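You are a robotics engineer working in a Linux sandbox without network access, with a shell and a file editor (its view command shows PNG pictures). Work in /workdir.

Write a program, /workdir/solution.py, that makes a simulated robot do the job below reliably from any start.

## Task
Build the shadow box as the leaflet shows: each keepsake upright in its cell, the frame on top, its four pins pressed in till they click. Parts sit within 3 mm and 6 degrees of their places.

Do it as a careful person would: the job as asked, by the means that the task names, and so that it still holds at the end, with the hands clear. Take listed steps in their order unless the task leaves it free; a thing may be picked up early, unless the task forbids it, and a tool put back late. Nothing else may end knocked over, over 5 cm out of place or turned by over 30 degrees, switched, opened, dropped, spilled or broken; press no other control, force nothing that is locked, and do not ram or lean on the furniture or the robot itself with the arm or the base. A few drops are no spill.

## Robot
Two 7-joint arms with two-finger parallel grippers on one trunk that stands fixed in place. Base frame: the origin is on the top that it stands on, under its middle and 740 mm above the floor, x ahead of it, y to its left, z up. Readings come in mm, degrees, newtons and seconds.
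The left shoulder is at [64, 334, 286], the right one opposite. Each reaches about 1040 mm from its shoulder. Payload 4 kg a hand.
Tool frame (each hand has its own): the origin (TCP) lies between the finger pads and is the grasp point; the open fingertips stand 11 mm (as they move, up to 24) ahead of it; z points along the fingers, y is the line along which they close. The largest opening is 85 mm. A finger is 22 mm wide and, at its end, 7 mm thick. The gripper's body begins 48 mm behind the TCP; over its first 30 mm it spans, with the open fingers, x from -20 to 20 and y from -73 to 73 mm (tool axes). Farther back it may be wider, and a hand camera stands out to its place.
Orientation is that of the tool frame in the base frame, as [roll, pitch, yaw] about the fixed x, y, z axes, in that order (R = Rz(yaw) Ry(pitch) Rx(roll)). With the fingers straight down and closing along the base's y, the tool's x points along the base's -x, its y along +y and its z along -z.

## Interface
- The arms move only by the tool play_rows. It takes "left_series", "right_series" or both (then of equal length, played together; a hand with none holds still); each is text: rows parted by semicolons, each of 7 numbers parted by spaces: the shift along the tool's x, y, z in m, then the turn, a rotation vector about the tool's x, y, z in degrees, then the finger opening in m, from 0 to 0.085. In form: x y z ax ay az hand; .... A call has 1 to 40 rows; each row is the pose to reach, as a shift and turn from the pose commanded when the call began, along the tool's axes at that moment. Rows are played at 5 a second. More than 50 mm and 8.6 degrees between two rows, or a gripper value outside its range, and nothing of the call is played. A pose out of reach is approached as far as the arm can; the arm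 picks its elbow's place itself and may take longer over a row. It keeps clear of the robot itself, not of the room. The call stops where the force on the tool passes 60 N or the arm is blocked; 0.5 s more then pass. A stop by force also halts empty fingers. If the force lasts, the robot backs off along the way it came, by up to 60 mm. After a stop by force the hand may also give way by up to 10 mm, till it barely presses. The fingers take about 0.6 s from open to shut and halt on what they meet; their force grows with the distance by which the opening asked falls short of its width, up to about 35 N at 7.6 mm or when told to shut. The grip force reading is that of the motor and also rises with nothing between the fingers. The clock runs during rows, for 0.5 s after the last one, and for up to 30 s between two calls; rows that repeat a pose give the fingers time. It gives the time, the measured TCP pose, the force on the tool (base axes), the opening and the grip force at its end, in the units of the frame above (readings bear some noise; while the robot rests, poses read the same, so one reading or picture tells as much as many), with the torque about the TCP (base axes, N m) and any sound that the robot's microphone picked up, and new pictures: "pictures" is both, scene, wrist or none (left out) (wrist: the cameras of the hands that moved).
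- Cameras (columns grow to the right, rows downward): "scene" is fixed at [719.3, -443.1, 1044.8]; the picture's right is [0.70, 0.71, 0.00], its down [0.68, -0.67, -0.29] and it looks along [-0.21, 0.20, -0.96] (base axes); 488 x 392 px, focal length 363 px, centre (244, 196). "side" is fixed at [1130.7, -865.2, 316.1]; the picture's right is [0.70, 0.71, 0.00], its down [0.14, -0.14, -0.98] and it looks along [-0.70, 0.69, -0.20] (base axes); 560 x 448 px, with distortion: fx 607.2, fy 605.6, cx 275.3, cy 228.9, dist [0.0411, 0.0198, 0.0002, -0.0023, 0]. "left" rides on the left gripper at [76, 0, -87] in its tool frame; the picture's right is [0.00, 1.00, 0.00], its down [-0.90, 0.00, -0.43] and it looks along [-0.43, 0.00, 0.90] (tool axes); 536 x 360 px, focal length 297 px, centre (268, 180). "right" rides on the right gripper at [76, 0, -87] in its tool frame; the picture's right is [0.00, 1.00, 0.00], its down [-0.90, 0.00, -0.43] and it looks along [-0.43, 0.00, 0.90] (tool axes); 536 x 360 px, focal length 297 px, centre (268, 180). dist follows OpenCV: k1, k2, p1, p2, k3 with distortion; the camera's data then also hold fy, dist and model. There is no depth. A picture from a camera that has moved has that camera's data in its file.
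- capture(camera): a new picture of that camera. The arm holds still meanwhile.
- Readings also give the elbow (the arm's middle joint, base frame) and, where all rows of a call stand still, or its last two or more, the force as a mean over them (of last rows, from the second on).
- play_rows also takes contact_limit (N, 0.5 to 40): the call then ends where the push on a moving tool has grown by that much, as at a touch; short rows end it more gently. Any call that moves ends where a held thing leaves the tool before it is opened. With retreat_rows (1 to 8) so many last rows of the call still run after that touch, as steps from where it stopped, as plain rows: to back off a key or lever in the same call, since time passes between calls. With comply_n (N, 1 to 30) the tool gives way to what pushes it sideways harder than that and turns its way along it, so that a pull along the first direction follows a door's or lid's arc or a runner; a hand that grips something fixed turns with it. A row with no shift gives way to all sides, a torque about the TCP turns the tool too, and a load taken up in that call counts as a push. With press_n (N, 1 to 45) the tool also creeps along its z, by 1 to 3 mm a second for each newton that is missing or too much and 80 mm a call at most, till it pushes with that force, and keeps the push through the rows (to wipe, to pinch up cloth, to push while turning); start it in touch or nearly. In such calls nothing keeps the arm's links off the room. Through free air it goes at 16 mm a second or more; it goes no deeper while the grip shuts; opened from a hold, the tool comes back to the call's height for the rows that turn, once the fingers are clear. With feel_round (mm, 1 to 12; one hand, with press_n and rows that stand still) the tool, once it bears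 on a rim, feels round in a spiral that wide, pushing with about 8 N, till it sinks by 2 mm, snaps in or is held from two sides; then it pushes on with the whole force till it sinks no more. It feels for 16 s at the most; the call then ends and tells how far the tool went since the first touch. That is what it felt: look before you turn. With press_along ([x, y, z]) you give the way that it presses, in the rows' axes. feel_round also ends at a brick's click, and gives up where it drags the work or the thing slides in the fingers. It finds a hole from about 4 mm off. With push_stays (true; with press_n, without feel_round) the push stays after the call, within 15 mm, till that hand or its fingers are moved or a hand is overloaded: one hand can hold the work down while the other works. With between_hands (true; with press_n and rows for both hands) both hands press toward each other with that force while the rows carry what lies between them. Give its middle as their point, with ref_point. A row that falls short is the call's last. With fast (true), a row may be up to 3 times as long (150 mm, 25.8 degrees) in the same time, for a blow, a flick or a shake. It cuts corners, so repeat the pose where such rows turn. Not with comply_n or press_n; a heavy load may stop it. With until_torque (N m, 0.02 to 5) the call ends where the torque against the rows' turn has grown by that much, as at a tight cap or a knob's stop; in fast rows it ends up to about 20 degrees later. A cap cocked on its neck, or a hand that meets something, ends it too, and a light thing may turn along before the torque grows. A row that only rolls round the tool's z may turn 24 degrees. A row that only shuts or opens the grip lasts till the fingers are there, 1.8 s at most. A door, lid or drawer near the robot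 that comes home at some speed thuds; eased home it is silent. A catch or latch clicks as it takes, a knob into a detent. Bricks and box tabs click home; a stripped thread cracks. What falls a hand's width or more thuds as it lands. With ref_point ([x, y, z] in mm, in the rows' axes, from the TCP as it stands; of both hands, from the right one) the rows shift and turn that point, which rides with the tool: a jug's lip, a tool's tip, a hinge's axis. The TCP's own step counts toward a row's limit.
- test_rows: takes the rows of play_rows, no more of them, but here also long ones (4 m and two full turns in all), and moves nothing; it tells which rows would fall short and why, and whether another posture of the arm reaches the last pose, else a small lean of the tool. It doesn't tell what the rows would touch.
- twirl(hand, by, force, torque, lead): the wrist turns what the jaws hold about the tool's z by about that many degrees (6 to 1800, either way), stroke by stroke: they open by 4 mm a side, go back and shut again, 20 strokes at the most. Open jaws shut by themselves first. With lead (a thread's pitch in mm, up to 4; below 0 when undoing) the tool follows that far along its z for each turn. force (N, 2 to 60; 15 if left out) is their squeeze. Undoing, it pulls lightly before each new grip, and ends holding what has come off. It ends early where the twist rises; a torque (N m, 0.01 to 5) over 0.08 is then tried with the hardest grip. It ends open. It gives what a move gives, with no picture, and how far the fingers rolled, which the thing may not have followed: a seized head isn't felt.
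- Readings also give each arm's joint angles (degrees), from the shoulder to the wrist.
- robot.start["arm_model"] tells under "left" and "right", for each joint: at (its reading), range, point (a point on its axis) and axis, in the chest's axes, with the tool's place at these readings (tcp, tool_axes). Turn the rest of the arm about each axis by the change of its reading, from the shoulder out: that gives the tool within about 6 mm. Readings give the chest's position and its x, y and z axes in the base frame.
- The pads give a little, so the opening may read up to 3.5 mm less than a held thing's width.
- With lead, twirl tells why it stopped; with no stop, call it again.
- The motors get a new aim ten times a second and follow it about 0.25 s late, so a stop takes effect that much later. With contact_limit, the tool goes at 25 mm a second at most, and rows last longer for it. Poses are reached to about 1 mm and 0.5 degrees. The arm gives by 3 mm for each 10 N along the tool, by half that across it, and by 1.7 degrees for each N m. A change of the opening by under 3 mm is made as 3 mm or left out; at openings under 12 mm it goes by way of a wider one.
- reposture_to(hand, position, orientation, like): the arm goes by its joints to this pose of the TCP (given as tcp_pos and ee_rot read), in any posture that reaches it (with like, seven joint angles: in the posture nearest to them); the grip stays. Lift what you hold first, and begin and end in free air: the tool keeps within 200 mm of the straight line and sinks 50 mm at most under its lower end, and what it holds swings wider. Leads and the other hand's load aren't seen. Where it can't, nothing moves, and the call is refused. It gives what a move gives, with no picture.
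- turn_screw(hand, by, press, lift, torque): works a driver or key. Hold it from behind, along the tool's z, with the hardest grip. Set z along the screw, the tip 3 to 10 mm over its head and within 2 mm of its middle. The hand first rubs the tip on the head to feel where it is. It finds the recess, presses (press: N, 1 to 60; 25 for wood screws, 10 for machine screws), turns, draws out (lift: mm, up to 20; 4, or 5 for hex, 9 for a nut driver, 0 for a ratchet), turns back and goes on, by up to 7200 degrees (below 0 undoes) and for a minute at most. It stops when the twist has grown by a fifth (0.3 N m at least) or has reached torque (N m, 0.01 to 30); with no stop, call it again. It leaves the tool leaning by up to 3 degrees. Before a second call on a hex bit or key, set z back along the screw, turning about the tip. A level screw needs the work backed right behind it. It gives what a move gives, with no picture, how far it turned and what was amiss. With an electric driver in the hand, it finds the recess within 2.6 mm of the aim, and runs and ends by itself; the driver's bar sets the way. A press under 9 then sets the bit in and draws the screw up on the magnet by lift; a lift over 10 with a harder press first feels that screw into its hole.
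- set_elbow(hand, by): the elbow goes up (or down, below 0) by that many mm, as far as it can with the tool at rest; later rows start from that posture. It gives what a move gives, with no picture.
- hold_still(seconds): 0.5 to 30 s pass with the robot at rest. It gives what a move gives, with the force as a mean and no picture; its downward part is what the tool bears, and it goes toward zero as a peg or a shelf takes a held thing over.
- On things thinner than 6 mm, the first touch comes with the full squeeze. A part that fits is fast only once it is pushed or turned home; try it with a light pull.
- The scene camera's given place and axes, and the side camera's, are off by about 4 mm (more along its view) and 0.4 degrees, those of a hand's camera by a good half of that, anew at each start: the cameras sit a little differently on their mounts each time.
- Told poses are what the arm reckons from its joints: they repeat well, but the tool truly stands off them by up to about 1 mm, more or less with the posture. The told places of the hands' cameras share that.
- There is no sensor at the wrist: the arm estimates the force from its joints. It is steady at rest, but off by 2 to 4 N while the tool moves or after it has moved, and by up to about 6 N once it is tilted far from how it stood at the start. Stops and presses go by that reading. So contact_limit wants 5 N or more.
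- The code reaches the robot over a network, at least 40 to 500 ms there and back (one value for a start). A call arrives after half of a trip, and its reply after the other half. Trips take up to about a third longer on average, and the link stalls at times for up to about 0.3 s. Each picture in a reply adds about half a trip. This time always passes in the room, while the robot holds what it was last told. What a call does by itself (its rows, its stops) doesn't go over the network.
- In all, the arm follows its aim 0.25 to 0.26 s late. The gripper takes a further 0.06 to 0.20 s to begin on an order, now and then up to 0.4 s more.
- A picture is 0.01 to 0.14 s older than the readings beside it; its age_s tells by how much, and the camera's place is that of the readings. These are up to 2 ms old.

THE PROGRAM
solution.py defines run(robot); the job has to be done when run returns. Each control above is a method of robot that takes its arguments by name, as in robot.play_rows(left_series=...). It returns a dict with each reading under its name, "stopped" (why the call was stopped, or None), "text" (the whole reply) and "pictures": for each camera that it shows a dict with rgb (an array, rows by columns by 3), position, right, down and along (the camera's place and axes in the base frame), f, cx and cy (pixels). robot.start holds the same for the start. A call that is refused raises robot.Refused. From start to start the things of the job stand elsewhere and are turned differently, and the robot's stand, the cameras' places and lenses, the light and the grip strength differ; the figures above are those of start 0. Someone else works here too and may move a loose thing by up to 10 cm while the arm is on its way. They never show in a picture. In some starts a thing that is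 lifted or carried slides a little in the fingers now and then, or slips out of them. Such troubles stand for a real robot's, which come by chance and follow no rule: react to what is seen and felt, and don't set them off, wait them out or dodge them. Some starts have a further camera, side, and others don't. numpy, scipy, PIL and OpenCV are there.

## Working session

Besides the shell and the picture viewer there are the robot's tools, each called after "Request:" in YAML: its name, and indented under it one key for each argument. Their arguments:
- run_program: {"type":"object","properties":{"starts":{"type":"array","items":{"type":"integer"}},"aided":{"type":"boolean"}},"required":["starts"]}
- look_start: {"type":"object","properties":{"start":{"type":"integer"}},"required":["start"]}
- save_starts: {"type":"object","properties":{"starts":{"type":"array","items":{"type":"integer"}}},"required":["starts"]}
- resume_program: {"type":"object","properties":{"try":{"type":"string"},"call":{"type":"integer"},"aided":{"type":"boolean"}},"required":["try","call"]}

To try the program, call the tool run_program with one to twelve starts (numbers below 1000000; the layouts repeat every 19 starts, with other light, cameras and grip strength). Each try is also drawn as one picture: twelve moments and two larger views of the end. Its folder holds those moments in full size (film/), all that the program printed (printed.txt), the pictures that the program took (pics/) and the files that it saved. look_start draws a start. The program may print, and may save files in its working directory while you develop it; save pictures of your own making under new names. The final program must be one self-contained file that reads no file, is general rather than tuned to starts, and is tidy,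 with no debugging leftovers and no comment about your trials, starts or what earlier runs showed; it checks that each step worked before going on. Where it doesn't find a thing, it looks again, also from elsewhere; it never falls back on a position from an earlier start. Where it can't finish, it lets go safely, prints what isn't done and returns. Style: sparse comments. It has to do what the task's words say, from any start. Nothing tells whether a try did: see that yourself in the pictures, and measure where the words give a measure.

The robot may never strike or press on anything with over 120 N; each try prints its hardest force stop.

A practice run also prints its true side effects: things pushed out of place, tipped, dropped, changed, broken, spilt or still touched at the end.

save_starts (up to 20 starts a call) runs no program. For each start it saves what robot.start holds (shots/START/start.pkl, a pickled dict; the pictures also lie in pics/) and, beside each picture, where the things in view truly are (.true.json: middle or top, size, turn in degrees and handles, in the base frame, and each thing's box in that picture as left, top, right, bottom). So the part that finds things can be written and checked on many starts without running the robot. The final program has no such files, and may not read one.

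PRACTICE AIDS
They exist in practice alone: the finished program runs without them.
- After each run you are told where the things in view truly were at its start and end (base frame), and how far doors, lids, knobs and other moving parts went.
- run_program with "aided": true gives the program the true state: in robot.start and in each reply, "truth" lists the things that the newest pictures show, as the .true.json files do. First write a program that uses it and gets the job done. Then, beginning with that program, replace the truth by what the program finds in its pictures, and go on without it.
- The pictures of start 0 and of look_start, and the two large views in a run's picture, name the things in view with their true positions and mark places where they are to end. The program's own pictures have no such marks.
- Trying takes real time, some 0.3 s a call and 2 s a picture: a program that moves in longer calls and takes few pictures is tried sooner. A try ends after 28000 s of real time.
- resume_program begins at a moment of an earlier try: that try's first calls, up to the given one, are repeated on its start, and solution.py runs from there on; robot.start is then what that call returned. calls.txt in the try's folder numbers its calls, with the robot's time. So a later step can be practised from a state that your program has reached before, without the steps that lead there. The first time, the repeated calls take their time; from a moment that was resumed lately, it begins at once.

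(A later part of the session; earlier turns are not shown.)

```bash
cd /workdir && cat src/e_bench.py
```

```text
# ---------------------------------------------------------------- the bench

STATIONS = [("right", READY["right"], 85), ("right", READY["right"], 0),
            ("right", shift(560, -180, 330) @ pointing(180, 20), 85),
            ("right", shift(750, -180, 330) @ pointing(180, 20), 85),
            ("left", shift(260, -60, 310) @ pointing(90, 20), 85),
            ("left", shift(260, 100, 330) @ pointing(90, 20), 85)]
Box = namedtuple("Box", "top x y")


def around(T, by):
    return T[0, 3] - by, T[0, 3] + by, T[1, 3] - by, T[1, 3] + by


def covers(box, point):
    return (np.abs(apply(inv(box.top), point)[:2]) < (box.x, box.y)).all()


class Bench:
    """The two arms, what they have seen, and where the case stands."""

    def __init__(self, robot):
        self.robot = robot
        self.left, self.right = Arm(robot, "left"), Arm(robot, "right")
        self.working = self.right
        self.posts = np.array([self.left.chain.points[0, :2], self.right.chain.points[0, :2], (0, 0)])
        self.views = {}
        self.case = self.board = self.source = None
        self.top, self.height, self.carry = CASE, RIM, 92.
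        self.pinned, self.loose = [], []
        self.planned, self.failed, self.false, self.lost = [], [], [], []

    def use(self, arm):
        """Only one arm is over the bench at a time, and it begins untwisted."""
        if arm is not self.working:
            self.rest()
            self.working.reposture(PARKED[self.working.side])
            self.working = arm
            arm.reposture(READY[arm.side])
        elif abs(arm.q[2]) > 60:
            log('  reposture', arm.side, arm.q)
            self.rest()
            arm.reposture(READY[arm.side])

    # ---- room to move

    def boxes(self):
        """The board, its bar, the case and the frame's rails: the middle of the top, half length and half width."""
        rails = [Box(at_height(self.case, self.height) @ shift(x, y), width / 2, height / 2)
                 for x, y, width, height in (FRAME.rails if self.top is FRAME else ())]
        return [Box(self.board, 125, 142), Box(self.board @ shift(0, 122.5, BAR_TOP - BOARD_TOP), 100, 12),
                Box(self.case, 99, 87)] + rails

    def level(self, point):
        return max([0] + [box.top[2, 3] for box in self.boxes() if covers(box, point)])

    def clash(self, T, opening, others=()):
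        """How deep the open fingers would reach into what stands about."""
        corners = apply(T, finger_corners(opening))
        depth = 0.
        for top, x, y in chain(self.boxes(), others):
            p = apply(inv(top), corners)
            depth = max(depth, np.min([x + 1 - np.abs(p[:, 0]), y + 1 - np.abs(p[:, 1]), -p[:, 2]], 0).max())
        return depth

    def effort(self, arm, T):
        """Strain, and nearness of the hand to the robot's posts, the bench, what borders it and the pins that are in."""
        guards = apply(T, GUARD[:, :3])
        gaps = norm(guards[:, None, :2] - self.posts, axis=2) - GUARD[:, 3:] - 52
        gap = (gaps + np.maximum(guards[:, 2:] - 380, 0)).min()
        centres, radii = guards[:len(HAND)], HAND[:, 3]
        low = 50 - (centres[:, 2] - radii).min()
        back = (centres[:, 1] + radii - 0.5 * centres[:, 2])[centres[:, 0] + radii > 240].max(initial=0)
        beyond = (centres[:, 0] + radii - 850)[centres[:, 2] - radii < 220].max(initial=0)
        heads = min([30] + [(norm(centres - apply(self.case, (*HOLES[k], 20)), axis=1) - radii).min() for k in self.pinned])
        if gap < 0 or low > 25 or heads < 16:
            return np.inf
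        return arm.chain.strain(T) + max(0, 20 - gap) / 6 + max(0, low) / 4 + back / 10 + beyond / 20 + (30 - heads) / 6

    def transfers(self, T, takes, ends, extra=lambda tool: 0):
        """Options for a thing at T: the cheapest takes (cost, arm, grasp), each with its cheapest ends (cost, pose)."""
        options, takes = [], sorted((take for take in takes if take[0] < np.inf), key=lambda take: take[0])
        for cost, arm, grasp in chain(*([take for take in takes if take[1] is arm][:8] for arm in (self.right, self.left))):
            tools = [P @ grasp.pose for _, P in ends]
            costs = [cost + end[0] + self.effort(arm, tool) + extra(tool) for end, tool in zip(ends, tools)]
            options += [(costs[k], arm, grasp, [T @ grasp.pose, tools[k]]) for k in np.argsort(costs)[:4]]
        return options

    def choose(self, options):
        """Of options (cost, arm, grasp, goals), the cheapest that the robot can reach; what has failed costs more."""
        def price(option):
            return option[0] + 3 * sum(norm(between(T, goal)) < 14 for T, goal in product(self.failed, option[3]))

        options = sorted((option for option in options if option[0] < np.inf), key=price)
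        self.planned = options[0][3][:1] if options else []
        for arm in dict.fromkeys(option[1] for option in options):
            self.use(arm)
            best, least = None, np.inf
            for option in [option for option in options if option[1] is arm][:40]:
                grasp, goals = option[2:]
                cost = price(option) + (arm.detour(goals, self.carry, grasp.width + 8) if price(option) < least else 0)
                if cost < least:
                    best, least = (grasp, goals), cost
            if best:
                log('  plan', arm.side, least, best[0].cost, best[0].width)
                self.planned = best[1][:2]
                return best
        raise Setback("it is out of reach")

    # ---- looking

    def scan(self, order=range(len(STATIONS))):
        """Fresh views of the bench, from one place after another."""
        for k in order:
            side, station, opening = STATIONS[k]
            arm = getattr(self, side)
            self.use(arm)
            arm.travel(station, self.carry + 60, exactly=False)
            arm.grip(opening)
            self.views[k] = arm.look()
            if k == 0 and self.board is not None:
                self.find_board([self.views[k]])
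            yield self.views[k]

    def hidden(self, point, eye):
        return any(self.level(p) > p[2] for p in point + np.arange(3, 45, 3)[:, None] * unit(eye - point))

    def vantage(self, arm, point, distance, yaws, lean, row):
        """A pose with a clear sight of the point, swung about it as far as the arm's reach asks."""
        x, y = unit(point[:2] - arm.chain.points[0, :2])
        best, least = None, np.inf
        for swing in (0, -8, 8, -16, 16, -24, 24, -32, 32):
            for yaw in yaws if abs(swing) / 10 < least else ():
                T = arm.camera_on(point, distance, turn(-y * swing, x * swing) @ pointing(yaw, lean), row)
                cost = self.effort(arm, T) + abs(swing) / 10 + norm(between(arm.aim, T)[3:]) / 200
                cost += self.clash(raised(T, -14), 85) if T[2, 3] < 90 else 0
                if cost < least and cost + 2 * (hidden := self.hidden(point, apply(T, arm.mount[:3, 3]))) < least:
                    best, least = T, cost + 2 * hidden
        if best is None:
            raise Setback("its place cannot be looked at")
        return best

    def look_at(self, point, distance, yaws=range(0, 360, 30), lean=20, row=130, opening=85):
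        arm = self.working
        arm.travel(self.vantage(arm, point, distance, yaws, lean, row), self.carry, opening, exactly=False)
        return arm.look()

    def mask(self, view, point, behind=True):
        """Hides the bar and the case in a view of a point beside them; if asked, also where they stand behind it."""
        for top, x, y in self.boxes()[1:3]:
            p, eye = apply(inv(top), [point, view.pose[:3, 3]])[:, :2]
            outside = np.abs(p) > (x, y)
            if outside.any() and (behind or not (outside & (eye * np.sign(p) > (x, y))).any()):
                view.hide(apply(top, prism(rectangle(2 * x, 2 * y), 10 - top[2, 3], 0)), margin=1)

    def bare_spots(self, view, radius):
        """A few places on the board with so much bare wood round them, or as much as there is."""
        grid = area_grid((-125, 125, -142, 110), 2.)
        points = apply(self.board, lifted(grid.reshape(-1, 2), 0))
        colours, seen = view.colours(points)
        bare = (alike(colours, np.median(colours[seen], 0), 1.3) > 0.5) & seen
        room = 2 * distance_transform_edt(np.pad(bare.reshape(grid.shape[:2]), 1))[1:-1, 1:-1].ravel()
        spots = []
        for point in sorted(points[room >= min(radius, room.max() - 2)], key=lambda p: -p[0] - 0.3 * p[1]):
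            if len(spots) < 4 and all(norm(point - spot) > 40 for spot in spots):
                spots.append(point)
        return spots

    def find_case(self):
        for _ in self.scan():
            if len(self.views) >= 4:
                views = list(self.views.values())
                fits = [Fit(CASE, views, guess, [9, 9, 1, .05, .05, 4])
                        for guess in search(CASE, views, BENCH, RIM, 3., range(-45, 135, 2), 5)]
                best = max(fits, key=lambda f: f.count)
                log('case', info(best.pose), best.share)
                if best.share > 0.4:
                    self.case = levelled(best.pose, RIM)
                    return
        raise Setback("it is not to be seen")

    def find_board(self, views):
        guesses = search(BOARD, views, BENCH, BOARD_TOP, 3., range(-44, 45, 2))
        best = max((Fit(BOARD, views, guess, [9, 9, .1, .05, .05, 4]) for guess in guesses), key=lambda f: f.count)
        log('board', info(best.pose), best.share, best.count)
        if best.share > 0.5 or self.board is None:
            self.board = levelled(best.pose, BOARD_TOP)

    def calibrate(self, arm):
        self.use(arm)
        ahead = 180 + arm.chain.bearing(self.case @ DOWN)
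        self.look_at_case(260, [ahead])
        views = [self.look_at(self.case[:3, 3], distance, [ahead + yaw], lean, 140)
                 for yaw, lean, distance in ((0, 10, 240), (80, 0, 220), (-80, 0, 220), (20, -15, 200))]
        case = levelled(calibrate(arm, CASE, views, levelled(self.case, RIM)), RIM)
        fits = [Fit(CASE, [view], case, [2, 2, 1, .05, .05, 1], (4, 2)) for view in views]
        log('calibrated', info(case), between(np.eye(4), arm.correction), [(round(float(f.share), 2), round(apart(f.pose, case), 2)) for f in fits])
        if any(fit.share < 0.6 or apart(fit.pose, case) > 1.5 for fit in fits):
            arm.correction = np.eye(4)
            raise Setback("the views of the case do not agree")
        self.case, arm.gain = case, arm.gain * CASE.balance(views, case)

    def see_case(self, view, within=0):
        """Follows the case in this view, or searches for it within that many mm. False if too little of it shows."""
        for k in self.pinned:
            view.hide(apply(self.case, prism(disc(8, *HOLES[k]), 10, 36)))
        fit = Fit(self.top, [view], levelled(self.case, self.height), [3, 3, 0.7, .05, .05, 2])
        if within and fit.share < 0.8:
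            yaws = yaw_of(self.case) + np.arange(-60, 61, 2)
            for guess in search(self.top, [view], around(self.case, within), self.height, 2., yaws, 3):
                other = Fit(self.top, [view], guess, [5, 5, 0.7, .05, .05, 3])
                fit = other if other.count > 1.15 * fit.count else fit
        log('  case moved', between(self.case, raised(fit.pose, RIM - self.height))[[0, 1, 2, 5]], fit.share, fit.count, fit.doubt[[0, 1, 5]])
        share = 0.7 if within or apart(fit.pose, self.case) < 4 else 0.85
        if fit.share < share or fit.count < (80 if within else 25) or fit.doubt[:2].max() > 0.5:
            return False
        self.case = raised(fit.pose, RIM - self.height)
        return True

    def regain_case(self, view, hidden=lambda view: None):
        """Finds the case anew in wider views than this one."""
        for distance, swing in ((270, 0), (340, 0), (400, 0), (340, 50), (340, -50)):
            yaw = yaw_of(view.tool @ DOWN) + swing
            wide = self.look_at(self.case[:3, 3], distance, [yaw, yaw - 60, yaw + 60], 15, 110, None)
            hidden(wide)
            if self.see_case(wide, 240):
                return
        raise Setback("the case is not to be seen")

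    def look_at_case(self, distance, yaws=range(0, 360, 30)):
        view = self.look_at(self.case[:3, 3], distance, yaws, 15, 140)
        if not self.see_case(view):
            self.regain_case(view)
            view = self.look_at(self.case[:3, 3], distance, yaws, 15, 140)
        return view

    # ---- handling

    def play_both(self, left, right):
        """Rows for both hands; the shorter list waits at its last pose. True if all were played."""
        ways, series = {self.left: left, self.right: right}, {}
        for arm, way in ways.items():
            series |= arm.rows([(T, arm.opening) for T in way + way[-1:] * (max(len(left), len(right)) - len(way))])
        reply = self.robot.play_rows(**series)
        for arm, way in ways.items():
            arm.read(reply)
            arm.aim = arm.at if reply["stopped"] else way[-1]
        return not reply["stopped"]

    def take(self, goal, width, play, squeeze=9., bulky=False, least=None):
        """Down round a thing of this width, with so much play, and up with it. A brittle one is first squared by a light touch."""
        arm = self.working
        arm.move(raised(goal, 22), width + play, stride=6)
        if not arm.move(goal, stride=4, contact_limit=8):
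            st(arm, 'in the way')
            if norm(between(arm.at, goal)) > 4:
                raise Setback("something is in the way of the fingers")
        for opening in (width + 2.2, width - 1, width + 2.2) if squeeze < 3 else ():
            arm.grip(opening)
        found = arm.grip(width - squeeze)
        st(arm, 'gripped')
        if not (arm.holds() and (least or max(width - 4.5, width / 2)) < found < width + 2):
            raise Setback("it was not gripped")
        self.source, gripped, arm.bulky = arm.aim, arm.at, bulky
        if not (arm.rise(arm.aim[2, 3] + 16, 4) and arm.holds()):
            raise Setback("it did not come up")
        return gripped

    def hover(self, place, held=np.eye(4), part=None, check=None):
        """Brings a held part to a place in the case's axes, sees both at once, and tells its pose in the hand."""
        def hide_part(view):
            for body in part.bodies if part else ():
                view.hide(apply(view.tool @ held, body))

        arm, steady = self.working, False
        for _ in range(5):
            before, goal = self.case, self.case @ place @ inv(held)
            arm.travel(goal, self.carry if apart(goal, arm.aim) > 70 else 0)
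            view = arm.look()
            if part:
                fit = part.in_hand(view, held)
                log('  in hand', between(view.tool @ held, fit.pose), fit.share, fit.count, arm.width)
                if fit.share < 0.4:
                    raise Setback("it does not sit in the fingers as it should")
                held = inv(view.tool) @ fit.pose
            hide_part(view)
            if not ((check and check(view)) or self.see_case(view) or steady):
                self.regain_case(view, hide_part)
                steady = norm(between(before, self.case)) < 2
            elif norm(between(before, self.case)) < 4:
                return held
        raise Setback("the case does not stay in sight")

    def release(self, opening):
        arm = self.working
        arm.grip(opening)
        self.source, arm.bulky = None, False
        arm.rise(max(arm.aim[2, 3] + 25, 80), 6)

    def lay(self, goal):
        arm = self.working
        arm.travel(raised(goal, 14), self.carry)
        arm.move(goal, stride=2, contact_limit=6)
        st(arm, 'laid')
        self.release(arm.width + 8)

    def recover(self):
        """Puts back what is still held, clears the hand and forgets where the loose things were."""
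        arm = self.working
        st(arm, 'recover')
        self.views, self.loose = {}, []
        self.failed, self.planned = self.failed + self.planned[:1 if self.source is None else 2], []
        if self.source is not None and arm.holds():
            if apart(arm.aim, self.source) > 5:
                arm.travel(raised(self.source, 16), self.carry)
            arm.move(self.source, stride=2, contact_limit=6)
        if self.source is not None:
            self.lost = [levelled(arm.at @ DOWN, 20)]
        self.release(max(arm.width + 5, arm.opening))

    def rest(self):
        self.working.travel(READY[self.working.side], self.carry + 60, exactly=False)
```

```bash
cd /workdir && cat src/f_job.py | head -420
```

```text
# ---------------------------------------------------------------- the job

class Job(Bench):

    def __init__(self, robot):
        super().__init__(robot)
        self.rack, self.lengthwise, self.filled = None, 0., []
        self.pressed = self.laid = 0

    def steps(self):
        return [("finding the case", self.begin),
                ("setting up the left camera", partial(self.calibrate, self.left)),
                ("setting up the right camera", partial(self.calibrate, self.right)),
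                ("finding the kit", self.survey),
                *((f"a {size} divider", partial(self.fit_divider, k)) for k, size in enumerate(("long", "long", "short", "short"))),
                *(("the " + tile.name, partial(self.fit_tile, tile, cell)) for tile, cell in zip(TILES, CELLS)),
                ("the frame", self.fit_frame),
                *(("a pin", self.fit_pin) for _ in HOLES)]

    def begin(self):
        self.left.move(at_height(self.left.aim, 380))
        self.left.reposture(PARKED["left"])
        self.right.reposture(READY["right"])
        self.working = self.right
        self.find_case()
        self.find_board([self.views[0], self.views[1]])

    def survey(self):
        list(self.scan([k for k in range(4) if k not in self.views]))
        self.find_board([self.views[0], self.views[1]])
        racks = search(RACK, [self.views[2], self.views[3]], BENCH, RACK_TOP - 8, 2., range(-90, 90, 3))
        self.rack = np.median([T[:3, 3] for T in racks], 0)
        log('rack', self.rack)

    # ---- dividers

    def find_dividers(self, length):
        """Lengths and poses of those that stand in the rack; it looks on till it sees one of this length, or all if one is lost."""
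        standing = []
        for yaw, distance in ((270, 220), (90, 220), (270, 320), (90, 320)):
            view = self.look_at(self.rack, distance, [yaw], -3, 150)
            self.mask(view, self.rack)
            standing += [(n, T) for n, T in standing_dividers(view, around(shift(*self.rack), distance / 2))
                         if not covers(Box(self.case, 99, 87), T[:3, 3])]
            log('dividers', [(n, info(T)) for n, T in standing])
            if not self.lost and any(n == length for n, _ in standing):
                break
        return standing

    def find_stray(self, k, standing, anywhere):
        """Looks for a divider outside the rack and its grooves: where one was last let go and, if asked, all over."""
        def strays(views, box):
            for view, body in product(views, known):
                view.hide(body, margin=2)
            return strays_in(views, box, SLOTS[k][0])

        def places():
            yield from self.lost
            for view in self.scan() if anywhere else ():
                yield from (fit.pose for fit in strays([view], BENCH)[:2] if fit.score > 0.25)

        tried = []
        frame = FRAME.spot(next(self.scan([3])), BENCH, [27])
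        self.look_at_case(300)
        known = [apply(frame.pose, body) for body in FRAME.bodies if frame.score > 0.4]
        known += [apply(T, Divider(n).bodies[0]) for n, T in standing + [(n, self.case @ raised(S, WALL - RIM)) for n, S in SLOTS[:k]]]
        for T in places():
            if all(apart(T, other) > 40 for other in tried):
                tried.append(T)
                self.use(self.right)
                views = [self.look_at(T[:3, 3], 230, yaw_of(T) + np.add(side, (0, -20, 20)), 0, 150) for side in (90, -90)]
                fit = strays(views, around(T, 140))[0]
                log('  stray', info(T), '->', info(fit.pose), fit.part.on_edge, fit.score)
                if fit.score > 0.35:
                    return fit.part, fit.part.upright(views, fit.pose)
        return None, None

    def take_standing(self, part, T, grasp):
        arm = self.working
        T = min((T @ turn(z=a) for a in (0, 180)), key=lambda T: self.effort(arm, T @ grasp))
        arm.travel(raised(T @ grasp, 30), self.carry, 18)
        fit = Fit(part, [arm.look()], T, [1, 2, .1, .1, .1, 1])
        log('  seen', between(T, fit.pose), fit.share, fit.count)
        if fit.share < 0.35:
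            raise Setback("it is no longer where it was")
        self.take(fit.pose @ grasp, 3, 15, bulky=True)
        arm.move(raised(arm.aim, 14), stride=6)

    def make_room(self, T, pinch):
        """Shut fingers touch the middle of a flat divider and open there, which eases aside what stands close by.

        Tells how much higher it lies than it was seen.
        """
        arm = self.working
        middle = raised(pinch @ shift((inv(pinch) @ T)[0, 3]), 5.3)
        start = min((middle @ shift(0, y) for y in (0, -3, 3)), key=lambda P: self.clash(raised(P, 2), 8))
        arm.travel(raised(start, 40), self.carry, 0)
        arm.move(raised(start, 10), stride=4, contact_limit=8)
        arm.move(at_height(start, fingertip(0)), stride=1.5, contact_limit=6)
        higher = arm.at[2, 3] - middle[2, 3]
        st(arm, 'touched %.1f' % higher)
        if higher > 6:
            raise Setback("something is in the way of the fingers")
        for opening in (12, 20, 28, 38):
            arm.move(raised(middle, higher + 2), opening)
            st(arm, 'spread')
        arm.move(raised(middle, higher + 40), 34, stride=8)
        return higher

    def take_flat(self, part, T, grasp, standing):
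        """The right hand lifts the divider by its edges and passes it to the left, which takes it by its faces."""
        left, right = self.left, self.right
        others, options = [Box(P, n / 2, 3.5) for n, P in standing], []
        for pinch in part.pinches():
            goals = [T @ pinch.pose, PASSING @ pinch.pose]
            cost = pinch.cost + 3 * self.clash(raised(goals[0], 2), 34, others) - goals[0][2, 3] / 8
            options.append((cost + sum(self.effort(right, goal) for goal in goals), right, pinch, goals))
        _, goals = self.choose(options)
        higher = self.make_room(T, goals[0]) if T[2, 3] < 18 else 0
        right.travel(raised(goals[0], higher + 35), 0 if higher else self.carry, 34)
        held = inv(self.take(raised(goals[0], higher), 26, 8, squeeze=6, bulky=True)) @ raised(T, higher)
        right.travel(goals[1], self.carry)
        taking = right.at @ held @ grasp
        left.travel(taking @ shift(z=-45), 0, 22)
        if not (left.move(taking, stride=5, contact_limit=8) and left.grip(0) > 1.5):
            left.grip(22)
            left.move(taking @ shift(z=-45))
            left.travel(PARKED["left"], exactly=False)
            raise Setback("it was not passed to the left hand")
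        st(left, 'passed')
        right.grip(40)
        right.move(right.aim @ shift(z=-60))
        self.source, left.bulky, right.bulky = self.case @ shift(0, 81, 26) @ grasp, True, False
        self.use(left)

    def take_divider(self, k, grasp):
        """One that has strayed comes first, as it may be in the way, unless it lies at the foot of its twin."""
        self.use(self.right)
        length = SLOTS[k][0]
        standing = self.find_dividers(length)
        racked = [T for n, T in standing if n == length]
        part, T = self.find_stray(k, standing, not racked) if self.lost or not racked else (None, None)
        self.lost = [T] if part else []
        if racked and (not part or T[2, 3] < 18 and min(apart(T, twin) for twin in racked) < 45):
            return self.take_standing(Divider(length, 18), racked[0], grasp)
        if not part:
            raise Setback("it is not to be seen")
        if part.on_edge:
            self.take_standing(part, T, grasp)
        else:
            self.take_flat(part, T, grasp, standing)
        self.lost = []

    def fit_divider(self, k):
        length, slot = SLOTS[k]
        grasp = shift(length / 2 - 75, 0, -11) @ pointing(180, 20) @ shift(z=-fingertip(3))
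        self.take_divider(k, grasp)
        arm, held = self.working, inv(grasp)
        slot = min((slot @ turn(z=a) for a in (0, 180)),
                   key=lambda S: self.effort(arm, self.case @ S @ grasp) + abs(between(arm.aim @ held, self.case @ S)[5]) / 180)
        near, far = (pose(slot[:3, 3] * side, slot[:3, :3]) for side in (3.16, -3.16))
        wall = near if self.effort(arm, self.case @ near @ grasp) < self.effort(arm, self.case @ far @ grasp) + 2 else far
        for attempt in range(8):
            held = self.hover(slot @ shift(-5, 7, 32), self.square_up(held, wall), Divider(length))
            if self.lower_divider(self.case @ slot @ shift(self.lengthwise), held, (-1) ** attempt):
                return self.release(16)
        raise Setback("it does not go into its grooves")

    def square_up(self, held, wall):
        """Presses the divider flat on a wall of the case, as it may have slid or turned in the fingers."""
        arm = self.working
        self.hover(wall @ shift(z=26 + 18), held)
        if arm.move(self.case @ wall @ shift(z=26 - 12) @ inv(held), stride=3, contact_limit=12):
            raise Setback("it does not come down on the case")
        st(arm, 'on wall %.1f' % ((arm.at @ held)[2, 3] - RIM - 26))
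        pressed = raised(arm.aim, -4)
        arm.play([pressed @ shift(z=18) @ turn(y=a) @ shift(z=-18) for a in (0, 2.4, 2.4, -2, -2, 1.5, 1.5, -1, -1, .5, 0, 0)])
        st(arm, 'rocked %.1f' % ((arm.at @ held)[2, 3] - RIM - 26))
        arm.play([raised(arm.at, -0.7)] * 2)
        st(arm, 'eased %.1f' % ((arm.at @ held)[2, 3] - RIM - 26))
        held = inv(arm.at) @ levelled(arm.at @ held, RIM + 26)
        arm.move(raised(arm.aim, 7), stride=4)
        return held

    def lower_divider(self, slot, held, side):
        """Rolled, one bottom edge finds both grooves and draws the loose case into line. False if it came back up."""
        def tool(across, height, roll=0, along=0):
            return slot @ shift(along, side * across, height) @ turn(-side * roll) @ shift(0, -side * 1.5, 26) @ inv(held)

        def caught():
            """1 or -1 where that end bears on the rim and tips the hand, else 0."""
            pitch = between(arm.aim, arm.at)[4]
            return np.copysign(1, pitch) * (arm.at[2, 3] - arm.aim[2, 3] + 2 * abs(pitch) > 1.4)

        def short_by():
            return (arm.at @ held)[2, 3] - WALL

        arm = self.working
        arm.move(tool(-0.3, 2, 14))
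        arm.through([tool(0.3, -1.5, 14), tool(3, -2.2, 14), tool(3, -2.6, 7), tool(2.6, -3.6)], 0.8, 1.5)
        st(arm, 'entered')
        if end := caught():
            self.lengthwise = np.clip(self.lengthwise - end, -2.5, 2.5)
            slot = slot @ shift(-2 * end)
            arm.through([tool(1.5, -3.2), tool(1.5, -3.2, 0, -end), tool(2.6, -3.6)], 0.6, 1.5)
            st(arm, 'entered again')
        if not caught():
            arm.through([tool(1.9, -6)], 0.8, 1.5)
            arm.move(tool(1.9, -31.5), stride=2, contact_limit=8)
            if 1 < short_by() < 5:
                arm.move(tool(1.9, -32.5), stride=1, contact_limit=14)
            st(arm, 'down %.1f' % short_by())
            if short_by() < 1.5:
                return True
        arm.move(at_height(arm.aim, self.carry), stride=4)
        return False

    # ---- tiles

    def best_of(self, fits):
        """Score and pose of a tile's best match; it counts less if it floats, or where a close look found nothing."""
        def score(fit):
            gap = min(p[2] - self.level(p) for p in apply(fit.pose, Tile.bodies[0]))
            missed = any(apart(fit.pose, T) < 15 for T in self.false)
            if fit.pose[2, 3] < 24 and any(apart(fit.pose, self.case @ cell) < 25 for cell in self.filled):
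                return 0.
            return fit.score / (1 + (max(0, gap - 3) / 4) ** 2) * (0.6 if missed else 1)

        return max(((score(fit), fit.pose) for fit in fits), key=lambda match: match[0], default=(0, None))

    def locate(self, tile):
        """From the views at hand, or else in the free cells and then all over the bench."""
        slack = [5, 5, 1, 1, 1, 8]
        score, T = self.best_of(fit for view in self.views.values() for fit in tile.spot(view, BENCH, [9], 2., slack))
        log('  located', info(T) if score else None, score)
        if score > 0.4:
            return T
        self.use(self.right)
        view, fits = self.look_at_case(230), []
        for cell in CELLS[TILES.index(tile):]:
            if tile.likest([view], tile.both_ways(self.case @ cell))[0] > 0.5 and (T := self.inspect(tile, cell)) is not None:
                return T
        for view in chain([view], self.scan((0, 2, 4, 1, 5, 3))):
            fits += tile.spot(view, BENCH, [9, 36], 2., slack)
            score, T = self.best_of(fits)
            log('  located', info(T), score)
            if score > 0.45:
                break
        if score < 0.22:
            raise Setback("it is not to be seen")
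        return T

    def takes(self, tile, T):
        for arm, grasp in product((self.right, self.left), tile.grasps):
            cost = grasp.cost + 0.5 * (arm is self.left) + 0.3 * (arm is not self.working) + self.effort(arm, T @ grasp.pose)
            if cost < np.inf:
                yield cost + self.clash(T @ grasp.pose, grasp.width + 8), arm, grasp

    def setting(self, arm, grasp, cell):
        """The cost of setting a tile in the cell with this grasp, and the tool's poses for it."""
        goals = [self.case @ P @ grasp.pose for P in (entry(cell, 0, 0, 10), cell)]
        return fouling(cell, cell @ grasp.pose, grasp.width + 4) / 10 + max(self.effort(arm, T) for T in goals), goals

    def ways_to_cell(self, tile, cell, T):
        options = []
        for cost, arm, grasp in self.takes(tile, T):
            effort, goals = self.setting(arm, grasp, cell)
            options.append((cost + effort, arm, grasp, [T @ grasp.pose] + goals))
        return options

    def afloat(self, T, view):
        """A plate that a grip has narrowed looks farther away, as if it had sunk into its ground."""
        z = max(min(self.level(p) for p in apply(T, Tile.bodies[0])), min(self.level(T[:3, 3]), BOARD_TOP)) + 2.5
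        return T if T[2, 3] > z - 1.5 else flat(*view.point_at(view.project(T[:3, 3]), z), yaw_of(T))

    def see_tile(self, tile, T):
        """The tile's pose in a fresh view from close by, where it was last seen at T."""
        view, slack, in_case = self.working.look(), [3, 3, 4, 8, 8, 6], self.level(T[:3, 3]) == self.case[2, 3]
        self.mask(view, T[:3, 3])
        self.false = [P for P in self.false if apart(P, T) > 15]
        fits = [tile.match([view], T, slack)]
        if self.best_of(fits)[0] < 0.6:
            fits += tile.spot(view, around(T, 70), [T[2, 3] - 5, T[2, 3] + 3], 1., slack)
        score, seen = self.best_of(fits)
        log('  seen', info(seen), score)
        if score > (0.25 if in_case else 0.48):
            return tile.nearest(seen if in_case else self.afloat(seen, view), T)
        if in_case and tile.likest([view], [T])[0] > 0.6:
            return T
        self.false.append(T)
        raise Setback("it is no longer where it was")

    def take_tile(self, tile, T, ways):
        """Takes the tile by the best of the ways that there are from its pose; tells the grasp and the tool's goal."""
        for _ in range(5):
            grasp, goals = self.choose(ways(T))
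            arm, over = self.working, raised(goals[0], 35)
            arm.travel(over, self.carry if apart(over, arm.aim) > 30 else 0, 70)
            before, T = T, self.see_tile(tile, T)
            change = between(before, T)
            if norm(change[:3]) < 5 and norm(change[3:]) < 5:
                play = next((play for play in (12, 8) if self.clash(T @ grasp.pose, grasp.width + play) == 0), 5)
                self.take(T @ grasp.pose, grasp.width, play, tile.squeeze)
                return grasp, goals[-1]
        raise Setback("its place cannot be made out")

    def wedged(self, T):
        """Whether the plate of a tile reaches into the far end of the bar."""
        top, x, y = self.boxes()[1]
        p = apply(inv(top) @ T, edges_of(rectangle(54, 46), 0, 4)[:, :3])
        return T[2, 3] < 18 and np.min([x - p[:, 0], p[:, 0] - 40, y - np.abs(p[:, 1])], 0).max() > 4.5

    def plate_grasp(self, T):
        """The tool's pose round a tile's plate on the board, the jaws closing along the bar."""
        yaw = yaw_of(self.board) + wrap(yaw_of(T) - yaw_of(self.board), 90)
        return flat(*T[:2, 3], BOARD_TOP + 0.3, yaw) @ shift(0, -6) @ pointing(90) @ shift(z=-fingertip(54))

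    def wriggle(self, hold):
        """The hands draw apart while the right one twists the plate to and fro. True once the pull has gone."""
        def pull():
            return (left.force - right.force) @ along / 2

        left, right, along = self.left, self.right, self.board[:3, 0]
        start, pivot = raised(right.aim, -2), shift(*(right.at[:3, 3] + self.board[:3, :3] @ (-14, 24, 0)))
        for gap, twists in ((18, ()), (36, ()), (36, (-8, -16, -22, -16, -8, 0, 8, 16, 8, 0))):
            drawn = shift(*along * gap / 2)
            way = [drawn @ pivot @ turn(z=a) @ inv(pivot) @ start for a in twists] or right.line(drawn @ start, stride=2)
            if not self.play_both(left.line(inv(drawn) @ hold, stride=2), way):
                return False
            st(right, 'pull %.1f' % pull())
            if pull() < 5:
                return right.holds()
        return False

    def work_loose(self, tile, T):
        """Frees a wedged tile while the left hand holds the bar, and lays it on the board."""
        left, right = self.left, self.right
        x, y, _ = self.bare_spots(next(self.scan([0])), 42)[0]
        hold = self.board @ shift(-50, 122.5, BAR_TOP - BOARD_TOP - 9) @ pointing(0, -25) @ shift(z=-fingertip(24))
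        right.travel(raised(self.plate_grasp(T), 45), self.carry, 70)
        T, freed = self.see_tile(tile, T), False
        if not self.wedged(T):
            return
        aside = shift(-40, 110, 120) @ hold
        try:
            left.travel(aside, 0, 34)
            left.travel(raised(hold, 20), self.carry)
            if not (left.move(hold, stride=3, contact_limit=8) and left.grip(10) > 19):
                raise Setback("the bar cannot be held")
            for _ in range(10):
                right.travel(raised(self.plate_grasp(T), 22), 0, 64)
                right.move(self.plate_grasp(T), stride=3, contact_limit=8)
                right.grip(57)
                freed = right.grip(51.5) > 52.2 and self.wriggle(hold)
                if freed:
                    right.rise(right.aim[2, 3] + 30, 4)
                    break
                self.play_both(left.line(hold, stride=2), right.line(right.at, stride=2))
                right.grip(64)
                right.rise(right.aim[2, 3] + 45, 4)
                right.travel(raised(self.plate_grasp(T), 45), 0, 70)
                T = self.see_tile(tile, T)
                if not self.wedged(T):
                    return
        finally:
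            if left.holds():
                left.move(hold, stride=2)
            left.grip(34)
            left.travel(aside, self.carry, exactly=False)
            left.travel(PARKED["left"], exactly=False)
            self.views = {}
        if not freed:
            raise Setback("it is wedged in the bar")
        self.lay(shift(x, y, BOARD_TOP + 0.8) @ pointing(yaw_of(right.aim @ DOWN)) @ shift(z=-fingertip(54)))

    def bring_near(self, tile, cell, T):
        """A tile that no hand takes to its cell with ease is first laid out on the board. Tells its pose."""
        direct = min((way[0] for way in self.ways_to_cell(tile, cell, T)), default=np.inf) + len(self.failed)
        if direct < 4:
            return T
        spots = self.bare_spots(next(self.scan([0])), 42)
        easy = sorted(((grasp.cost + self.setting(arm, grasp, cell)[0], arm, grasp)
                       for arm, grasp in product((self.right, self.left), tile.grasps)), key=lambda way: way[0])[:6]
        ends = [(min(cost + self.effort(arm, P @ grasp.pose) for cost, arm, grasp in easy), P)
                for P in (flat(x, y, z + 2.5, yaw) for (x, y, z), yaw in product(spots, range(0, 360, 30)))]

        def ways(T):
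            return self.transfers(T, self.takes(tile, T), ends)

        log('  relay', direct, min((way[0] for way in ways(T)), default=np.inf), np.array(spots).round().tolist())
        if min((way[0] for way in ways(T)), default=np.inf) > direct - 1:
            return T
        grasp, goal = self.take_tile(tile, T, ways)
        self.lay(goal)
        return goal @ inv(grasp.pose)

    def set_tile(self, tile, cell, grasp):
        """One corner dips into the cell and slides into the cell's corner; the tile is levelled there and lowered."""
        def tool(place, opening=grasp.width):
            T = place @ inv(held)
            return self.case @ raised(T, fouling(cell, T, opening))

        arm, held = self.working, inv(grasp.pose)
        for _ in range(5):
            held = self.hover(entry(cell, -3.5, 13, 10), held, tile)
            arm.move(tool(entry(cell, -3.5, 3, 10)), stride=3)
            arm.through([tool(entry(cell, *stop)) for stop in ((-3.5, -6.5, 10), (3.5, -6.5, 10), (2, -6.5, 10), (2, -7, 0))], 1.5, 2)
            st(arm, 'entered')
            if arm.at[2, 3] - arm.aim[2, 3] < 2:
                low = at_height(entry(cell, 2, 0, 0), cell[2, 3] + 0.5) @ inv(held)
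                drop = fouling(cell, raised(cell, 0.5) @ inv(held), grasp.width + 4)
                goal = self.case @ raised(low, min(drop, 16))
                arm.move(goal, stride=3, contact_limit=6)
                st(arm, 'down %.0f, short by %.1f' % (drop, arm.at[2, 3] - goal[2, 3]))
                if (arm.at @ held)[2, 3] < max(WALL - 12, (goal @ held)[2, 3] + 3):
                    return self.release(grasp.width + 4)
            arm.move(raised(arm.aim, 22), stride=3)
        raise Setback("it does not go into its cell")
```

```bash
cd /workdir && sed -n 420,730p src/f_job.py
```

```text
        raise Setback("it does not go into its cell")

    def inspect(self, tile, cell):
        """The pose in which the tile has come to rest in this cell, or None."""
        view = self.look_at((self.case @ cell)[:3, 3], 170)
        if not self.see_case(view):
            self.regain_case(view)
            view = self.look_at((self.case @ cell)[:3, 3], 170)
        likeness, T = tile.in_cell(view, self.case @ cell)
        log('  rests', between(self.case @ cell, T), likeness)
        return T if likeness > 0.5 else None

    def fit_tile(self, tile, cell):
        def seated(T):
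            return norm(between(self.case @ cell, tile.nearest(T, self.case @ cell))) < 6

        T = self.locate(tile)
        if self.wedged(T):
            self.work_loose(tile, T)
            T = self.locate(tile)
        for _ in range(3):
            if not seated(T):
                T = self.bring_near(tile, cell, T)
                self.set_tile(tile, cell, self.take_tile(tile, T, partial(self.ways_to_cell, tile, cell))[0])
            T = self.inspect(tile, cell)
            if T is None:
                break
            if seated(T):
                return self.filled.append(cell)
        raise Setback("it does not lie flat in its cell")

    # ---- frame

    def find_frame(self):
        for view in self.scan((3, 2, 0, 4)):
            fit = FRAME.spot(view, BENCH, (27, 49, 15))
            log('frame', info(fit.pose), fit.score)
            if fit.score > 0.4:
                self.use(self.right)
                view = self.look_at(fit.pose[:3, 3], 265, lean=15, row=140)
                fit = FRAME.near(view, FRAME.match(view, fit.pose, [4, 4, 3, 2, 2, 3]).pose)
                log('frame', info(fit.pose), fit.score)
                if fit.score > 0.4:
                    return view, fit.pose
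        raise Setback("it is not to be seen")

    def take_frame(self):
        """Takes the frame by one rail; tells the grasp and the frame's seat in the case's axes."""
        view, T = self.find_frame()
        arm, options = self.right, []
        for grasp, a in product(FRAME.grasps, (0, 180)):
            goals = [T @ grasp.pose, self.case @ flat(0, 0, 12, a) @ grasp.pose]
            cost = grasp.cost + sum(self.effort(arm, goal) for goal in goals) + self.clash(goals[0], 27)
            options.append((cost + norm(between(*goals)[3:]) / 90, arm, grasp, goals))
        grasp, goals = self.choose(options)
        arm.travel(raised(goals[0], 25), self.carry, 85)
        close = arm.look()
        if Fit(FRAME, [close], T, [1, 1, .5, .2, .2, .5]).share < 0.5:
            raise Setback("it is no longer where it was")
        self.take(Fit(FRAME, [close, view], T, [2, 2, 1, .5, .5, 2]).pose @ grasp.pose, grasp.width, 11, bulky=True)
        return grasp, inv(self.case) @ goals[1] @ inv(grasp.pose)

    def fit_frame(self):
        """Tilted a little, one corner of the lip finds its corner of the case first."""
        grasp, seat = self.take_frame()
        arm = self.working
        rail, ahead = np.round(grasp.pose[:2, 3] / 90), np.round(grasp.pose[:2, 0])
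        held = self.hover(seat @ shift(*(35 * ahead - 24 * rail), 20), inv(grasp.pose), FRAME)
        x, y = rail + ahead
        corner = shift(86 * x, 74 * y, -15)
        stops = [self.case @ seat @ shift(x * toward, y * toward, height) @ corner @ turn(-y * tilt, x * tilt) @ inv(held @ corner)
                 for toward, height, tilt in ((-2.5, 14, 1.5), (-2.5, 6, 1.5), (-2.5, 1.2, 1.5), (1.5, 1.2, 1.5), (0.5, 0.5, 0), (0, -0.5, 0))]
        arm.through(stops[:2], 6, 2)
        arm.through(stops[2:], 0.8, 0.4)
        st(arm, 'down')
        self.release(grasp.width + 11)
        for distance, lean in ((250, 15), (290, 28), (270, 0)):
            view = self.look_at(self.case[:3, 3], distance, lean=lean, row=140)
            fit = FRAME.near(view, FRAME.spot(view, around(self.case, 240), [RIM + 12]).pose)
            heights = apply(fit.pose, lifted(HOLES, 0))[:, 2]
            log('  frame on', between(self.case, fit.pose), fit.score, heights)
            if fit.score > 0.75:
                break
        if fit.score < 0.4 or heights.max() > RIM + 13.3 or heights.min() < RIM + 9:
            raise Setback("it does not sit in the case")
        self.top, self.height, self.case = FRAME, heights.mean(), levelled(fit.pose, RIM)
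        self.carry = 120.

    # ---- pins

    def footing(self, point):
        """The height of what a pin's head lies on; beside the board it could not lie so near the edge."""
        return max(self.level(point), BOARD_TOP * covers(Box(self.board, 128, 145), point))

    def pin_views(self):
        """Views, each with the score that earns a close look. The glass comes last, as brass keepsakes show through it."""
        for view in self.scan((0, 1, 4, 5, 2, 3)):
            view.hide(apply(self.case, prism(rectangle(200, 176), -RIM, 25)))
            yield view, 0.4
        yield from product(list(self.views.values()), [0.15])
        self.use(self.right)
        yield self.look_at_case(200), 0.4

    def find_pin(self):
        """A loose pin as seen from close by, and that view."""
        views = self.pin_views()
        while True:
            while not self.loose:
                view, least = next(views, (None, 0))
                if view is None:
                    self.false = []
                    raise Setback("no loose pin is to be seen")
                found = pins_in(view, BENCH, self.footing, least)
                self.loose = [fit for fit in found if all(apart(fit.pose, T) > 12 for T in self.false)]
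                log('pins', [(f.stance, *f.pose[:3, 3].round().tolist(), round(heading_of(f.pose)), round(float(f.score), 2)) for f in self.loose])
            easy = (fit for fit in self.loose if any(way[0] < 13 for way in self.ways_with_pin(fit)))
            fit = next(easy, self.loose[0])
            self.loose.remove(fit)
            self.false.append(fit.pose)
            self.choose(self.ways_with_pin(fit))
            close, view = self.look_at_pin(fit)
            if close:
                self.false.pop()
                return close, view

    def look_at_pin(self, fit):
        view = self.look_at(apply(fit.pose, (0, 0, 2)), 130, lean=10)
        found = pins_in(view, around(fit.pose, 30), self.footing, 0.7 if fit.pose[2, 3] > RIM else 0.55)
        log('  close', [(f.stance, *f.pose[:3, 3].round(1).tolist(), round(heading_of(f.pose)), round(float(f.score), 2)) for f in found])
        return min(found, key=lambda f: apart(f.pose, fit.pose), default=None), view

    def ways_with_pin(self, fit):
        """Grasps that bring the pin to a free hole, or that lay it out for such a grasp."""
        T, both = fit.pose, (self.right, self.left)
        others = [Box(levelled(other.pose, other.pose[2, 3] + 12), 10, 10) for other in self.loose if apart(other.pose, T) > 8]
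        holes = [self.case @ flat(*HOLES[k], 22, a) for k in range(4) if k not in self.pinned for a in range(0, 360, 10)]
        holes = [((max(P[1, 3] for P in holes) - hole[1, 3]) / 60, hole) for hole in holes]

        def takes(arms, grasps):
            costs = [grasp.cost + 3 * self.clash(T @ grasp.pose, grasp.width + 4, others) for grasp in grasps]
            for arm in arms:
                ways = ((costs[k] + (arm is self.left) + self.effort(arm, T @ grasps[k].pose), arm, grasps[k])
                        for k in np.argsort(costs))
                yield from islice((way for way in ways if way[0] < np.inf), 60)

        if fit.stance == "standing":
            return self.transfers(T, takes(both, grasps_round(shift(z=-1.1), (0, -10, -20, 10))), holes, self.awkward)
        if fit.stance == "upended":
            toppling = [(cost, raised(P, 2) @ shift(z=5.5) @ turn(y=-50) @ shift(z=-5.5)) for cost, P in self.layouts()]
            return self.transfers(T, takes(both, grasps_round(upended((0, 0, 6.5)), (20, -20))), toppling)
        yaws = [wrap(yaw_of(P) - heading_of(T), 90) for P in (self.board, self.case)]
        return (self.transfers(T, takes(both[:1], grasps_to_insert()), holes, self.awkward)
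                + self.transfers(T, takes(both, grasps_to_shift(yaws)), self.layouts()))

    def awkward(self, T):
        """0 where the hand's camera faces the case's middle and the lug under the hand is well clear of the frame."""
        facing = apply(T, (0, 0, 20)) - apply(T, (76, 0, -87))
        lug = max(self.level(p) + 8 - p[2] for p in apply(T, LUG))
        return (1 - unit(facing[:2]) @ unit((self.case - T)[:2, 3])) / 2 + max(0, lug) / 4

    def layouts(self):
        """Costs and poses of a pin laid on the board for the right hand."""
        spots = [apply(self.board, (x, y, 6.5)) for x, y in product((20, 60), (-40, 0, 40))]
        spot = max(spots, key=lambda p: min([60] + [norm(p - fit.pose[:3, 3]) for fit in self.loose]) + p[0] / 10)
        grasp = grasps_to_insert()[0].pose
        return [(4 + 6 * self.laid + self.effort(self.right, P @ grasp), P) for P in (lying(spot, a) for a in range(0, 360, 30))]

    def take_pin(self, fit, view):
        """Tells the pin's pose in the hand and where it is to go."""
        grasp, goals = self.choose(self.ways_with_pin(fit))
        arm, pin, T = self.working, fit.part, fit.pose
        arm.travel(raised(goals[0], 30), self.carry, 60)
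        close = arm.look()
        self.mask(close, T[:3, 3], behind=False)
        if close.colours(apply(T, np.vstack(pin.bodies)))[1].mean() > 0.5:
            slack = [.5, 2, 2, 5, 3, .1] if fit.stance == "lying" else [2, 2, .5, .1, .1, .1]
            T = Fit(pin, [view, close] if view.arm is arm else [close], T, slack, (6, 3, 2, 2)).pose
            log('  two views', between(fit.pose, T), pin.overlap(close, brass_in(close), T))
            if pin.overlap(close, brass_in(close), T) < 0.4:
                raise Setback("it is no longer where it was")
        resting = lying(apply(T, (0, 0, 5.5)), heading_of(T)) if fit.stance == "lying" else at_height(T, fit.pose[2, 3])
        gripped = self.take(resting @ grasp.pose, grasp.width, 5, squeeze=grasp.width - 4, least=9)
        return inv(gripped) @ T, goals[1] @ inv(grasp.pose)

    def see_hole(self, k, view):
        hole = at_height(self.case, self.height) @ shift(*HOLES[k])
        fit = Fit(HOLE, [view], hole, [2, 2, .01, .01, .01, .01], (6, 3, 2))
        log('  hole', between(hole, fit.pose)[:2], fit.share, fit.count)
        if fit.share < 0.7 or fit.count < 6.5 or apart(fit.pose, hole) > 3:
            return False
        self.case = shift(*(fit.pose - hole)[:2, 3]) @ self.case
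        return True

    def insert_pin(self, held, end):
        arm, end = self.working, inv(self.case) @ end
        k = norm(HOLES - end[:2, 3], axis=1).argmin()
        square = turn(z=-np.degrees(np.arctan2(held[1, 0], held[1, 1])))
        held, touching = held @ square, flat(*HOLES[k], self.height - RIM + 19, yaw_of(end)) @ square
        for _ in range(3):
            held = self.hover(raised(touching, 14), held, LYING, partial(self.see_hole, k))
            if self.feel_for_hole(self.case @ touching @ inv(held), held):
                self.pinned.append(k)
                return self.release(22)
        raise Setback("it does not go into its hole")

    def feel_for_hole(self, goal, held):
        """One camera leaves the tip's distance in doubt; where the tip misses, the height of the touch settles it."""
        def sinks(T):
            arm.move(raised(T, 5), stride=4)
            arm.move(raised(T, -6), stride=1.2, contact_limit=7)
            st(arm, 'peck %.1f' % (T[2, 3] - arm.at[2, 3]))
            return arm.at[2, 3] < T[2, 3] - 4.5

        arm = self.working
        sight = apply(goal @ held, (0, 0, -19)) - apply(goal, arm.mount[:3, 3])
        x, y = unit(sight[:2])
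        for along, across in ((0, 0), (0, 0), (2.2, 0), (-2.2, 0), (0, 2.2), (0, -2.2), (4.4, 0), (-4.4, 0)):
            T = shift(x * along - y * across, y * along + x * across) @ goal
            if sinks(T):
                arm.move(raised(T, -13), stride=1.5, contact_limit=12)
                st(arm, 'in %.1f' % (T[2, 3] - arm.at[2, 3]))
                return arm.at[2, 3] < T[2, 3] - 6.5
            early = arm.at[2, 3] + 0.7 - goal[2, 3]
            if abs(early) > 6:
                raise Setback("it does not sit in the fingers as it should")
            if along == across == 0:
                goal = shift(*sight * early / sight[2]) @ goal
            arm.move(raised(arm.aim, 5), stride=3)
        return False

    def press_pin(self, k):
        """Shut fingers press the head down, harder step by step, till it clicks. They stir a pin that hangs on an edge."""
        arm = self.working
        ways = [shift(*HOLES[k], self.height - RIM + 12) @ pointing(yaw) @ shift(z=-fingertip(0)) for yaw in range(0, 360, 20)]
        home = min(ways, key=lambda T: self.effort(arm, self.case @ T) + 2 * self.awkward(self.case @ T)
                   + norm(between(arm.aim, self.case @ T)[3:]) / 200)
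        arm.move(at_height(arm.aim, max(arm.aim[2, 3], 120)), 0)
        self.hover(raised(home, 36))
        home = self.case @ home
        arm.move(raised(home, 16), stride=6)
        left = 0.
        for depth in (-4, *range(-4, 33, 3)):
            drift = np.clip((arm.at - home)[:2, 3] - arm.force[:2] / 5, -2, 2)
            goal = shift(*-drift) @ at_height(arm.aim, home[2, 3] - depth)
            stirring = [shift(x, y) @ goal for x, y in disc(3, sides=12) if left > 6]
            arm.play(arm.line(goal, stride=2) + stirring + [goal] * 2)
            left, clicked = arm.at[2, 3] - home[2, 3], "snap" in arm.reply["text"]
            st(arm, 'pressed %.1f' % left)
            if clicked or (left < 0.5 and depth > 7) or arm.force[2] > 48 or arm.reply["stopped"]:
                break
        arm.move(raised(home, 30), stride=4)
        if left < -4 and not clicked:
            self.pinned.remove(k)
            raise Setback("it is not in its hole")
        if left >= 0.5 and not clicked:
            raise Setback("it does not click")

    def fit_pin(self):
        for _ in range(4):
            if len(self.pinned) > self.pressed:
                self.press_pin(self.pinned[-1])
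                self.pressed, self.laid = self.pressed + 1, 0
                return
            fit, view = self.find_pin()
            held, end = self.take_pin(fit, view)
            if tilt_of(end) < 45:
                self.insert_pin(held, end)
            else:
                self.lay(end @ inv(held))
                self.laid += 1
                fit.stance, fit.pose = "lying", lying(apply(end, (0, 0, 5.5)), heading_of(end))
                self.loose.insert(0, fit)
        raise Setback("it cannot be brought to a hole")


def succeeds(robot, name, task):
    try:
        task()
        return True
    except (Setback, robot.Refused, ValueError, cv2.error) as setback:
        print(f"{name}: {setback}")
        log('SETBACK', name, setback, '' if isinstance(setback, Setback) else 'BUG ' + traceback.format_exc())
        return False


def work(job, steps):
    robot, failures = job.robot, 0
    while steps and failures < 8:
        log('STEP', steps[0][0], job.working.reply['time'])
        if succeeds(robot, *steps[0]):
            steps, failures, job.failed, job.planned, job.false = steps[1:], 0, [], [], []
            checkpoint(job, len(steps))
        else:
            failures += 1
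            succeeds(robot, "clearing the hand", job.recover)
    succeeds(robot, "raising the hand", job.rest)
    print("Not done: " + ", ".join(name for name, _ in steps) if steps else "The shadow box is built.")


def run(robot):
    job = Job(robot)
    work(job, job.steps())
```

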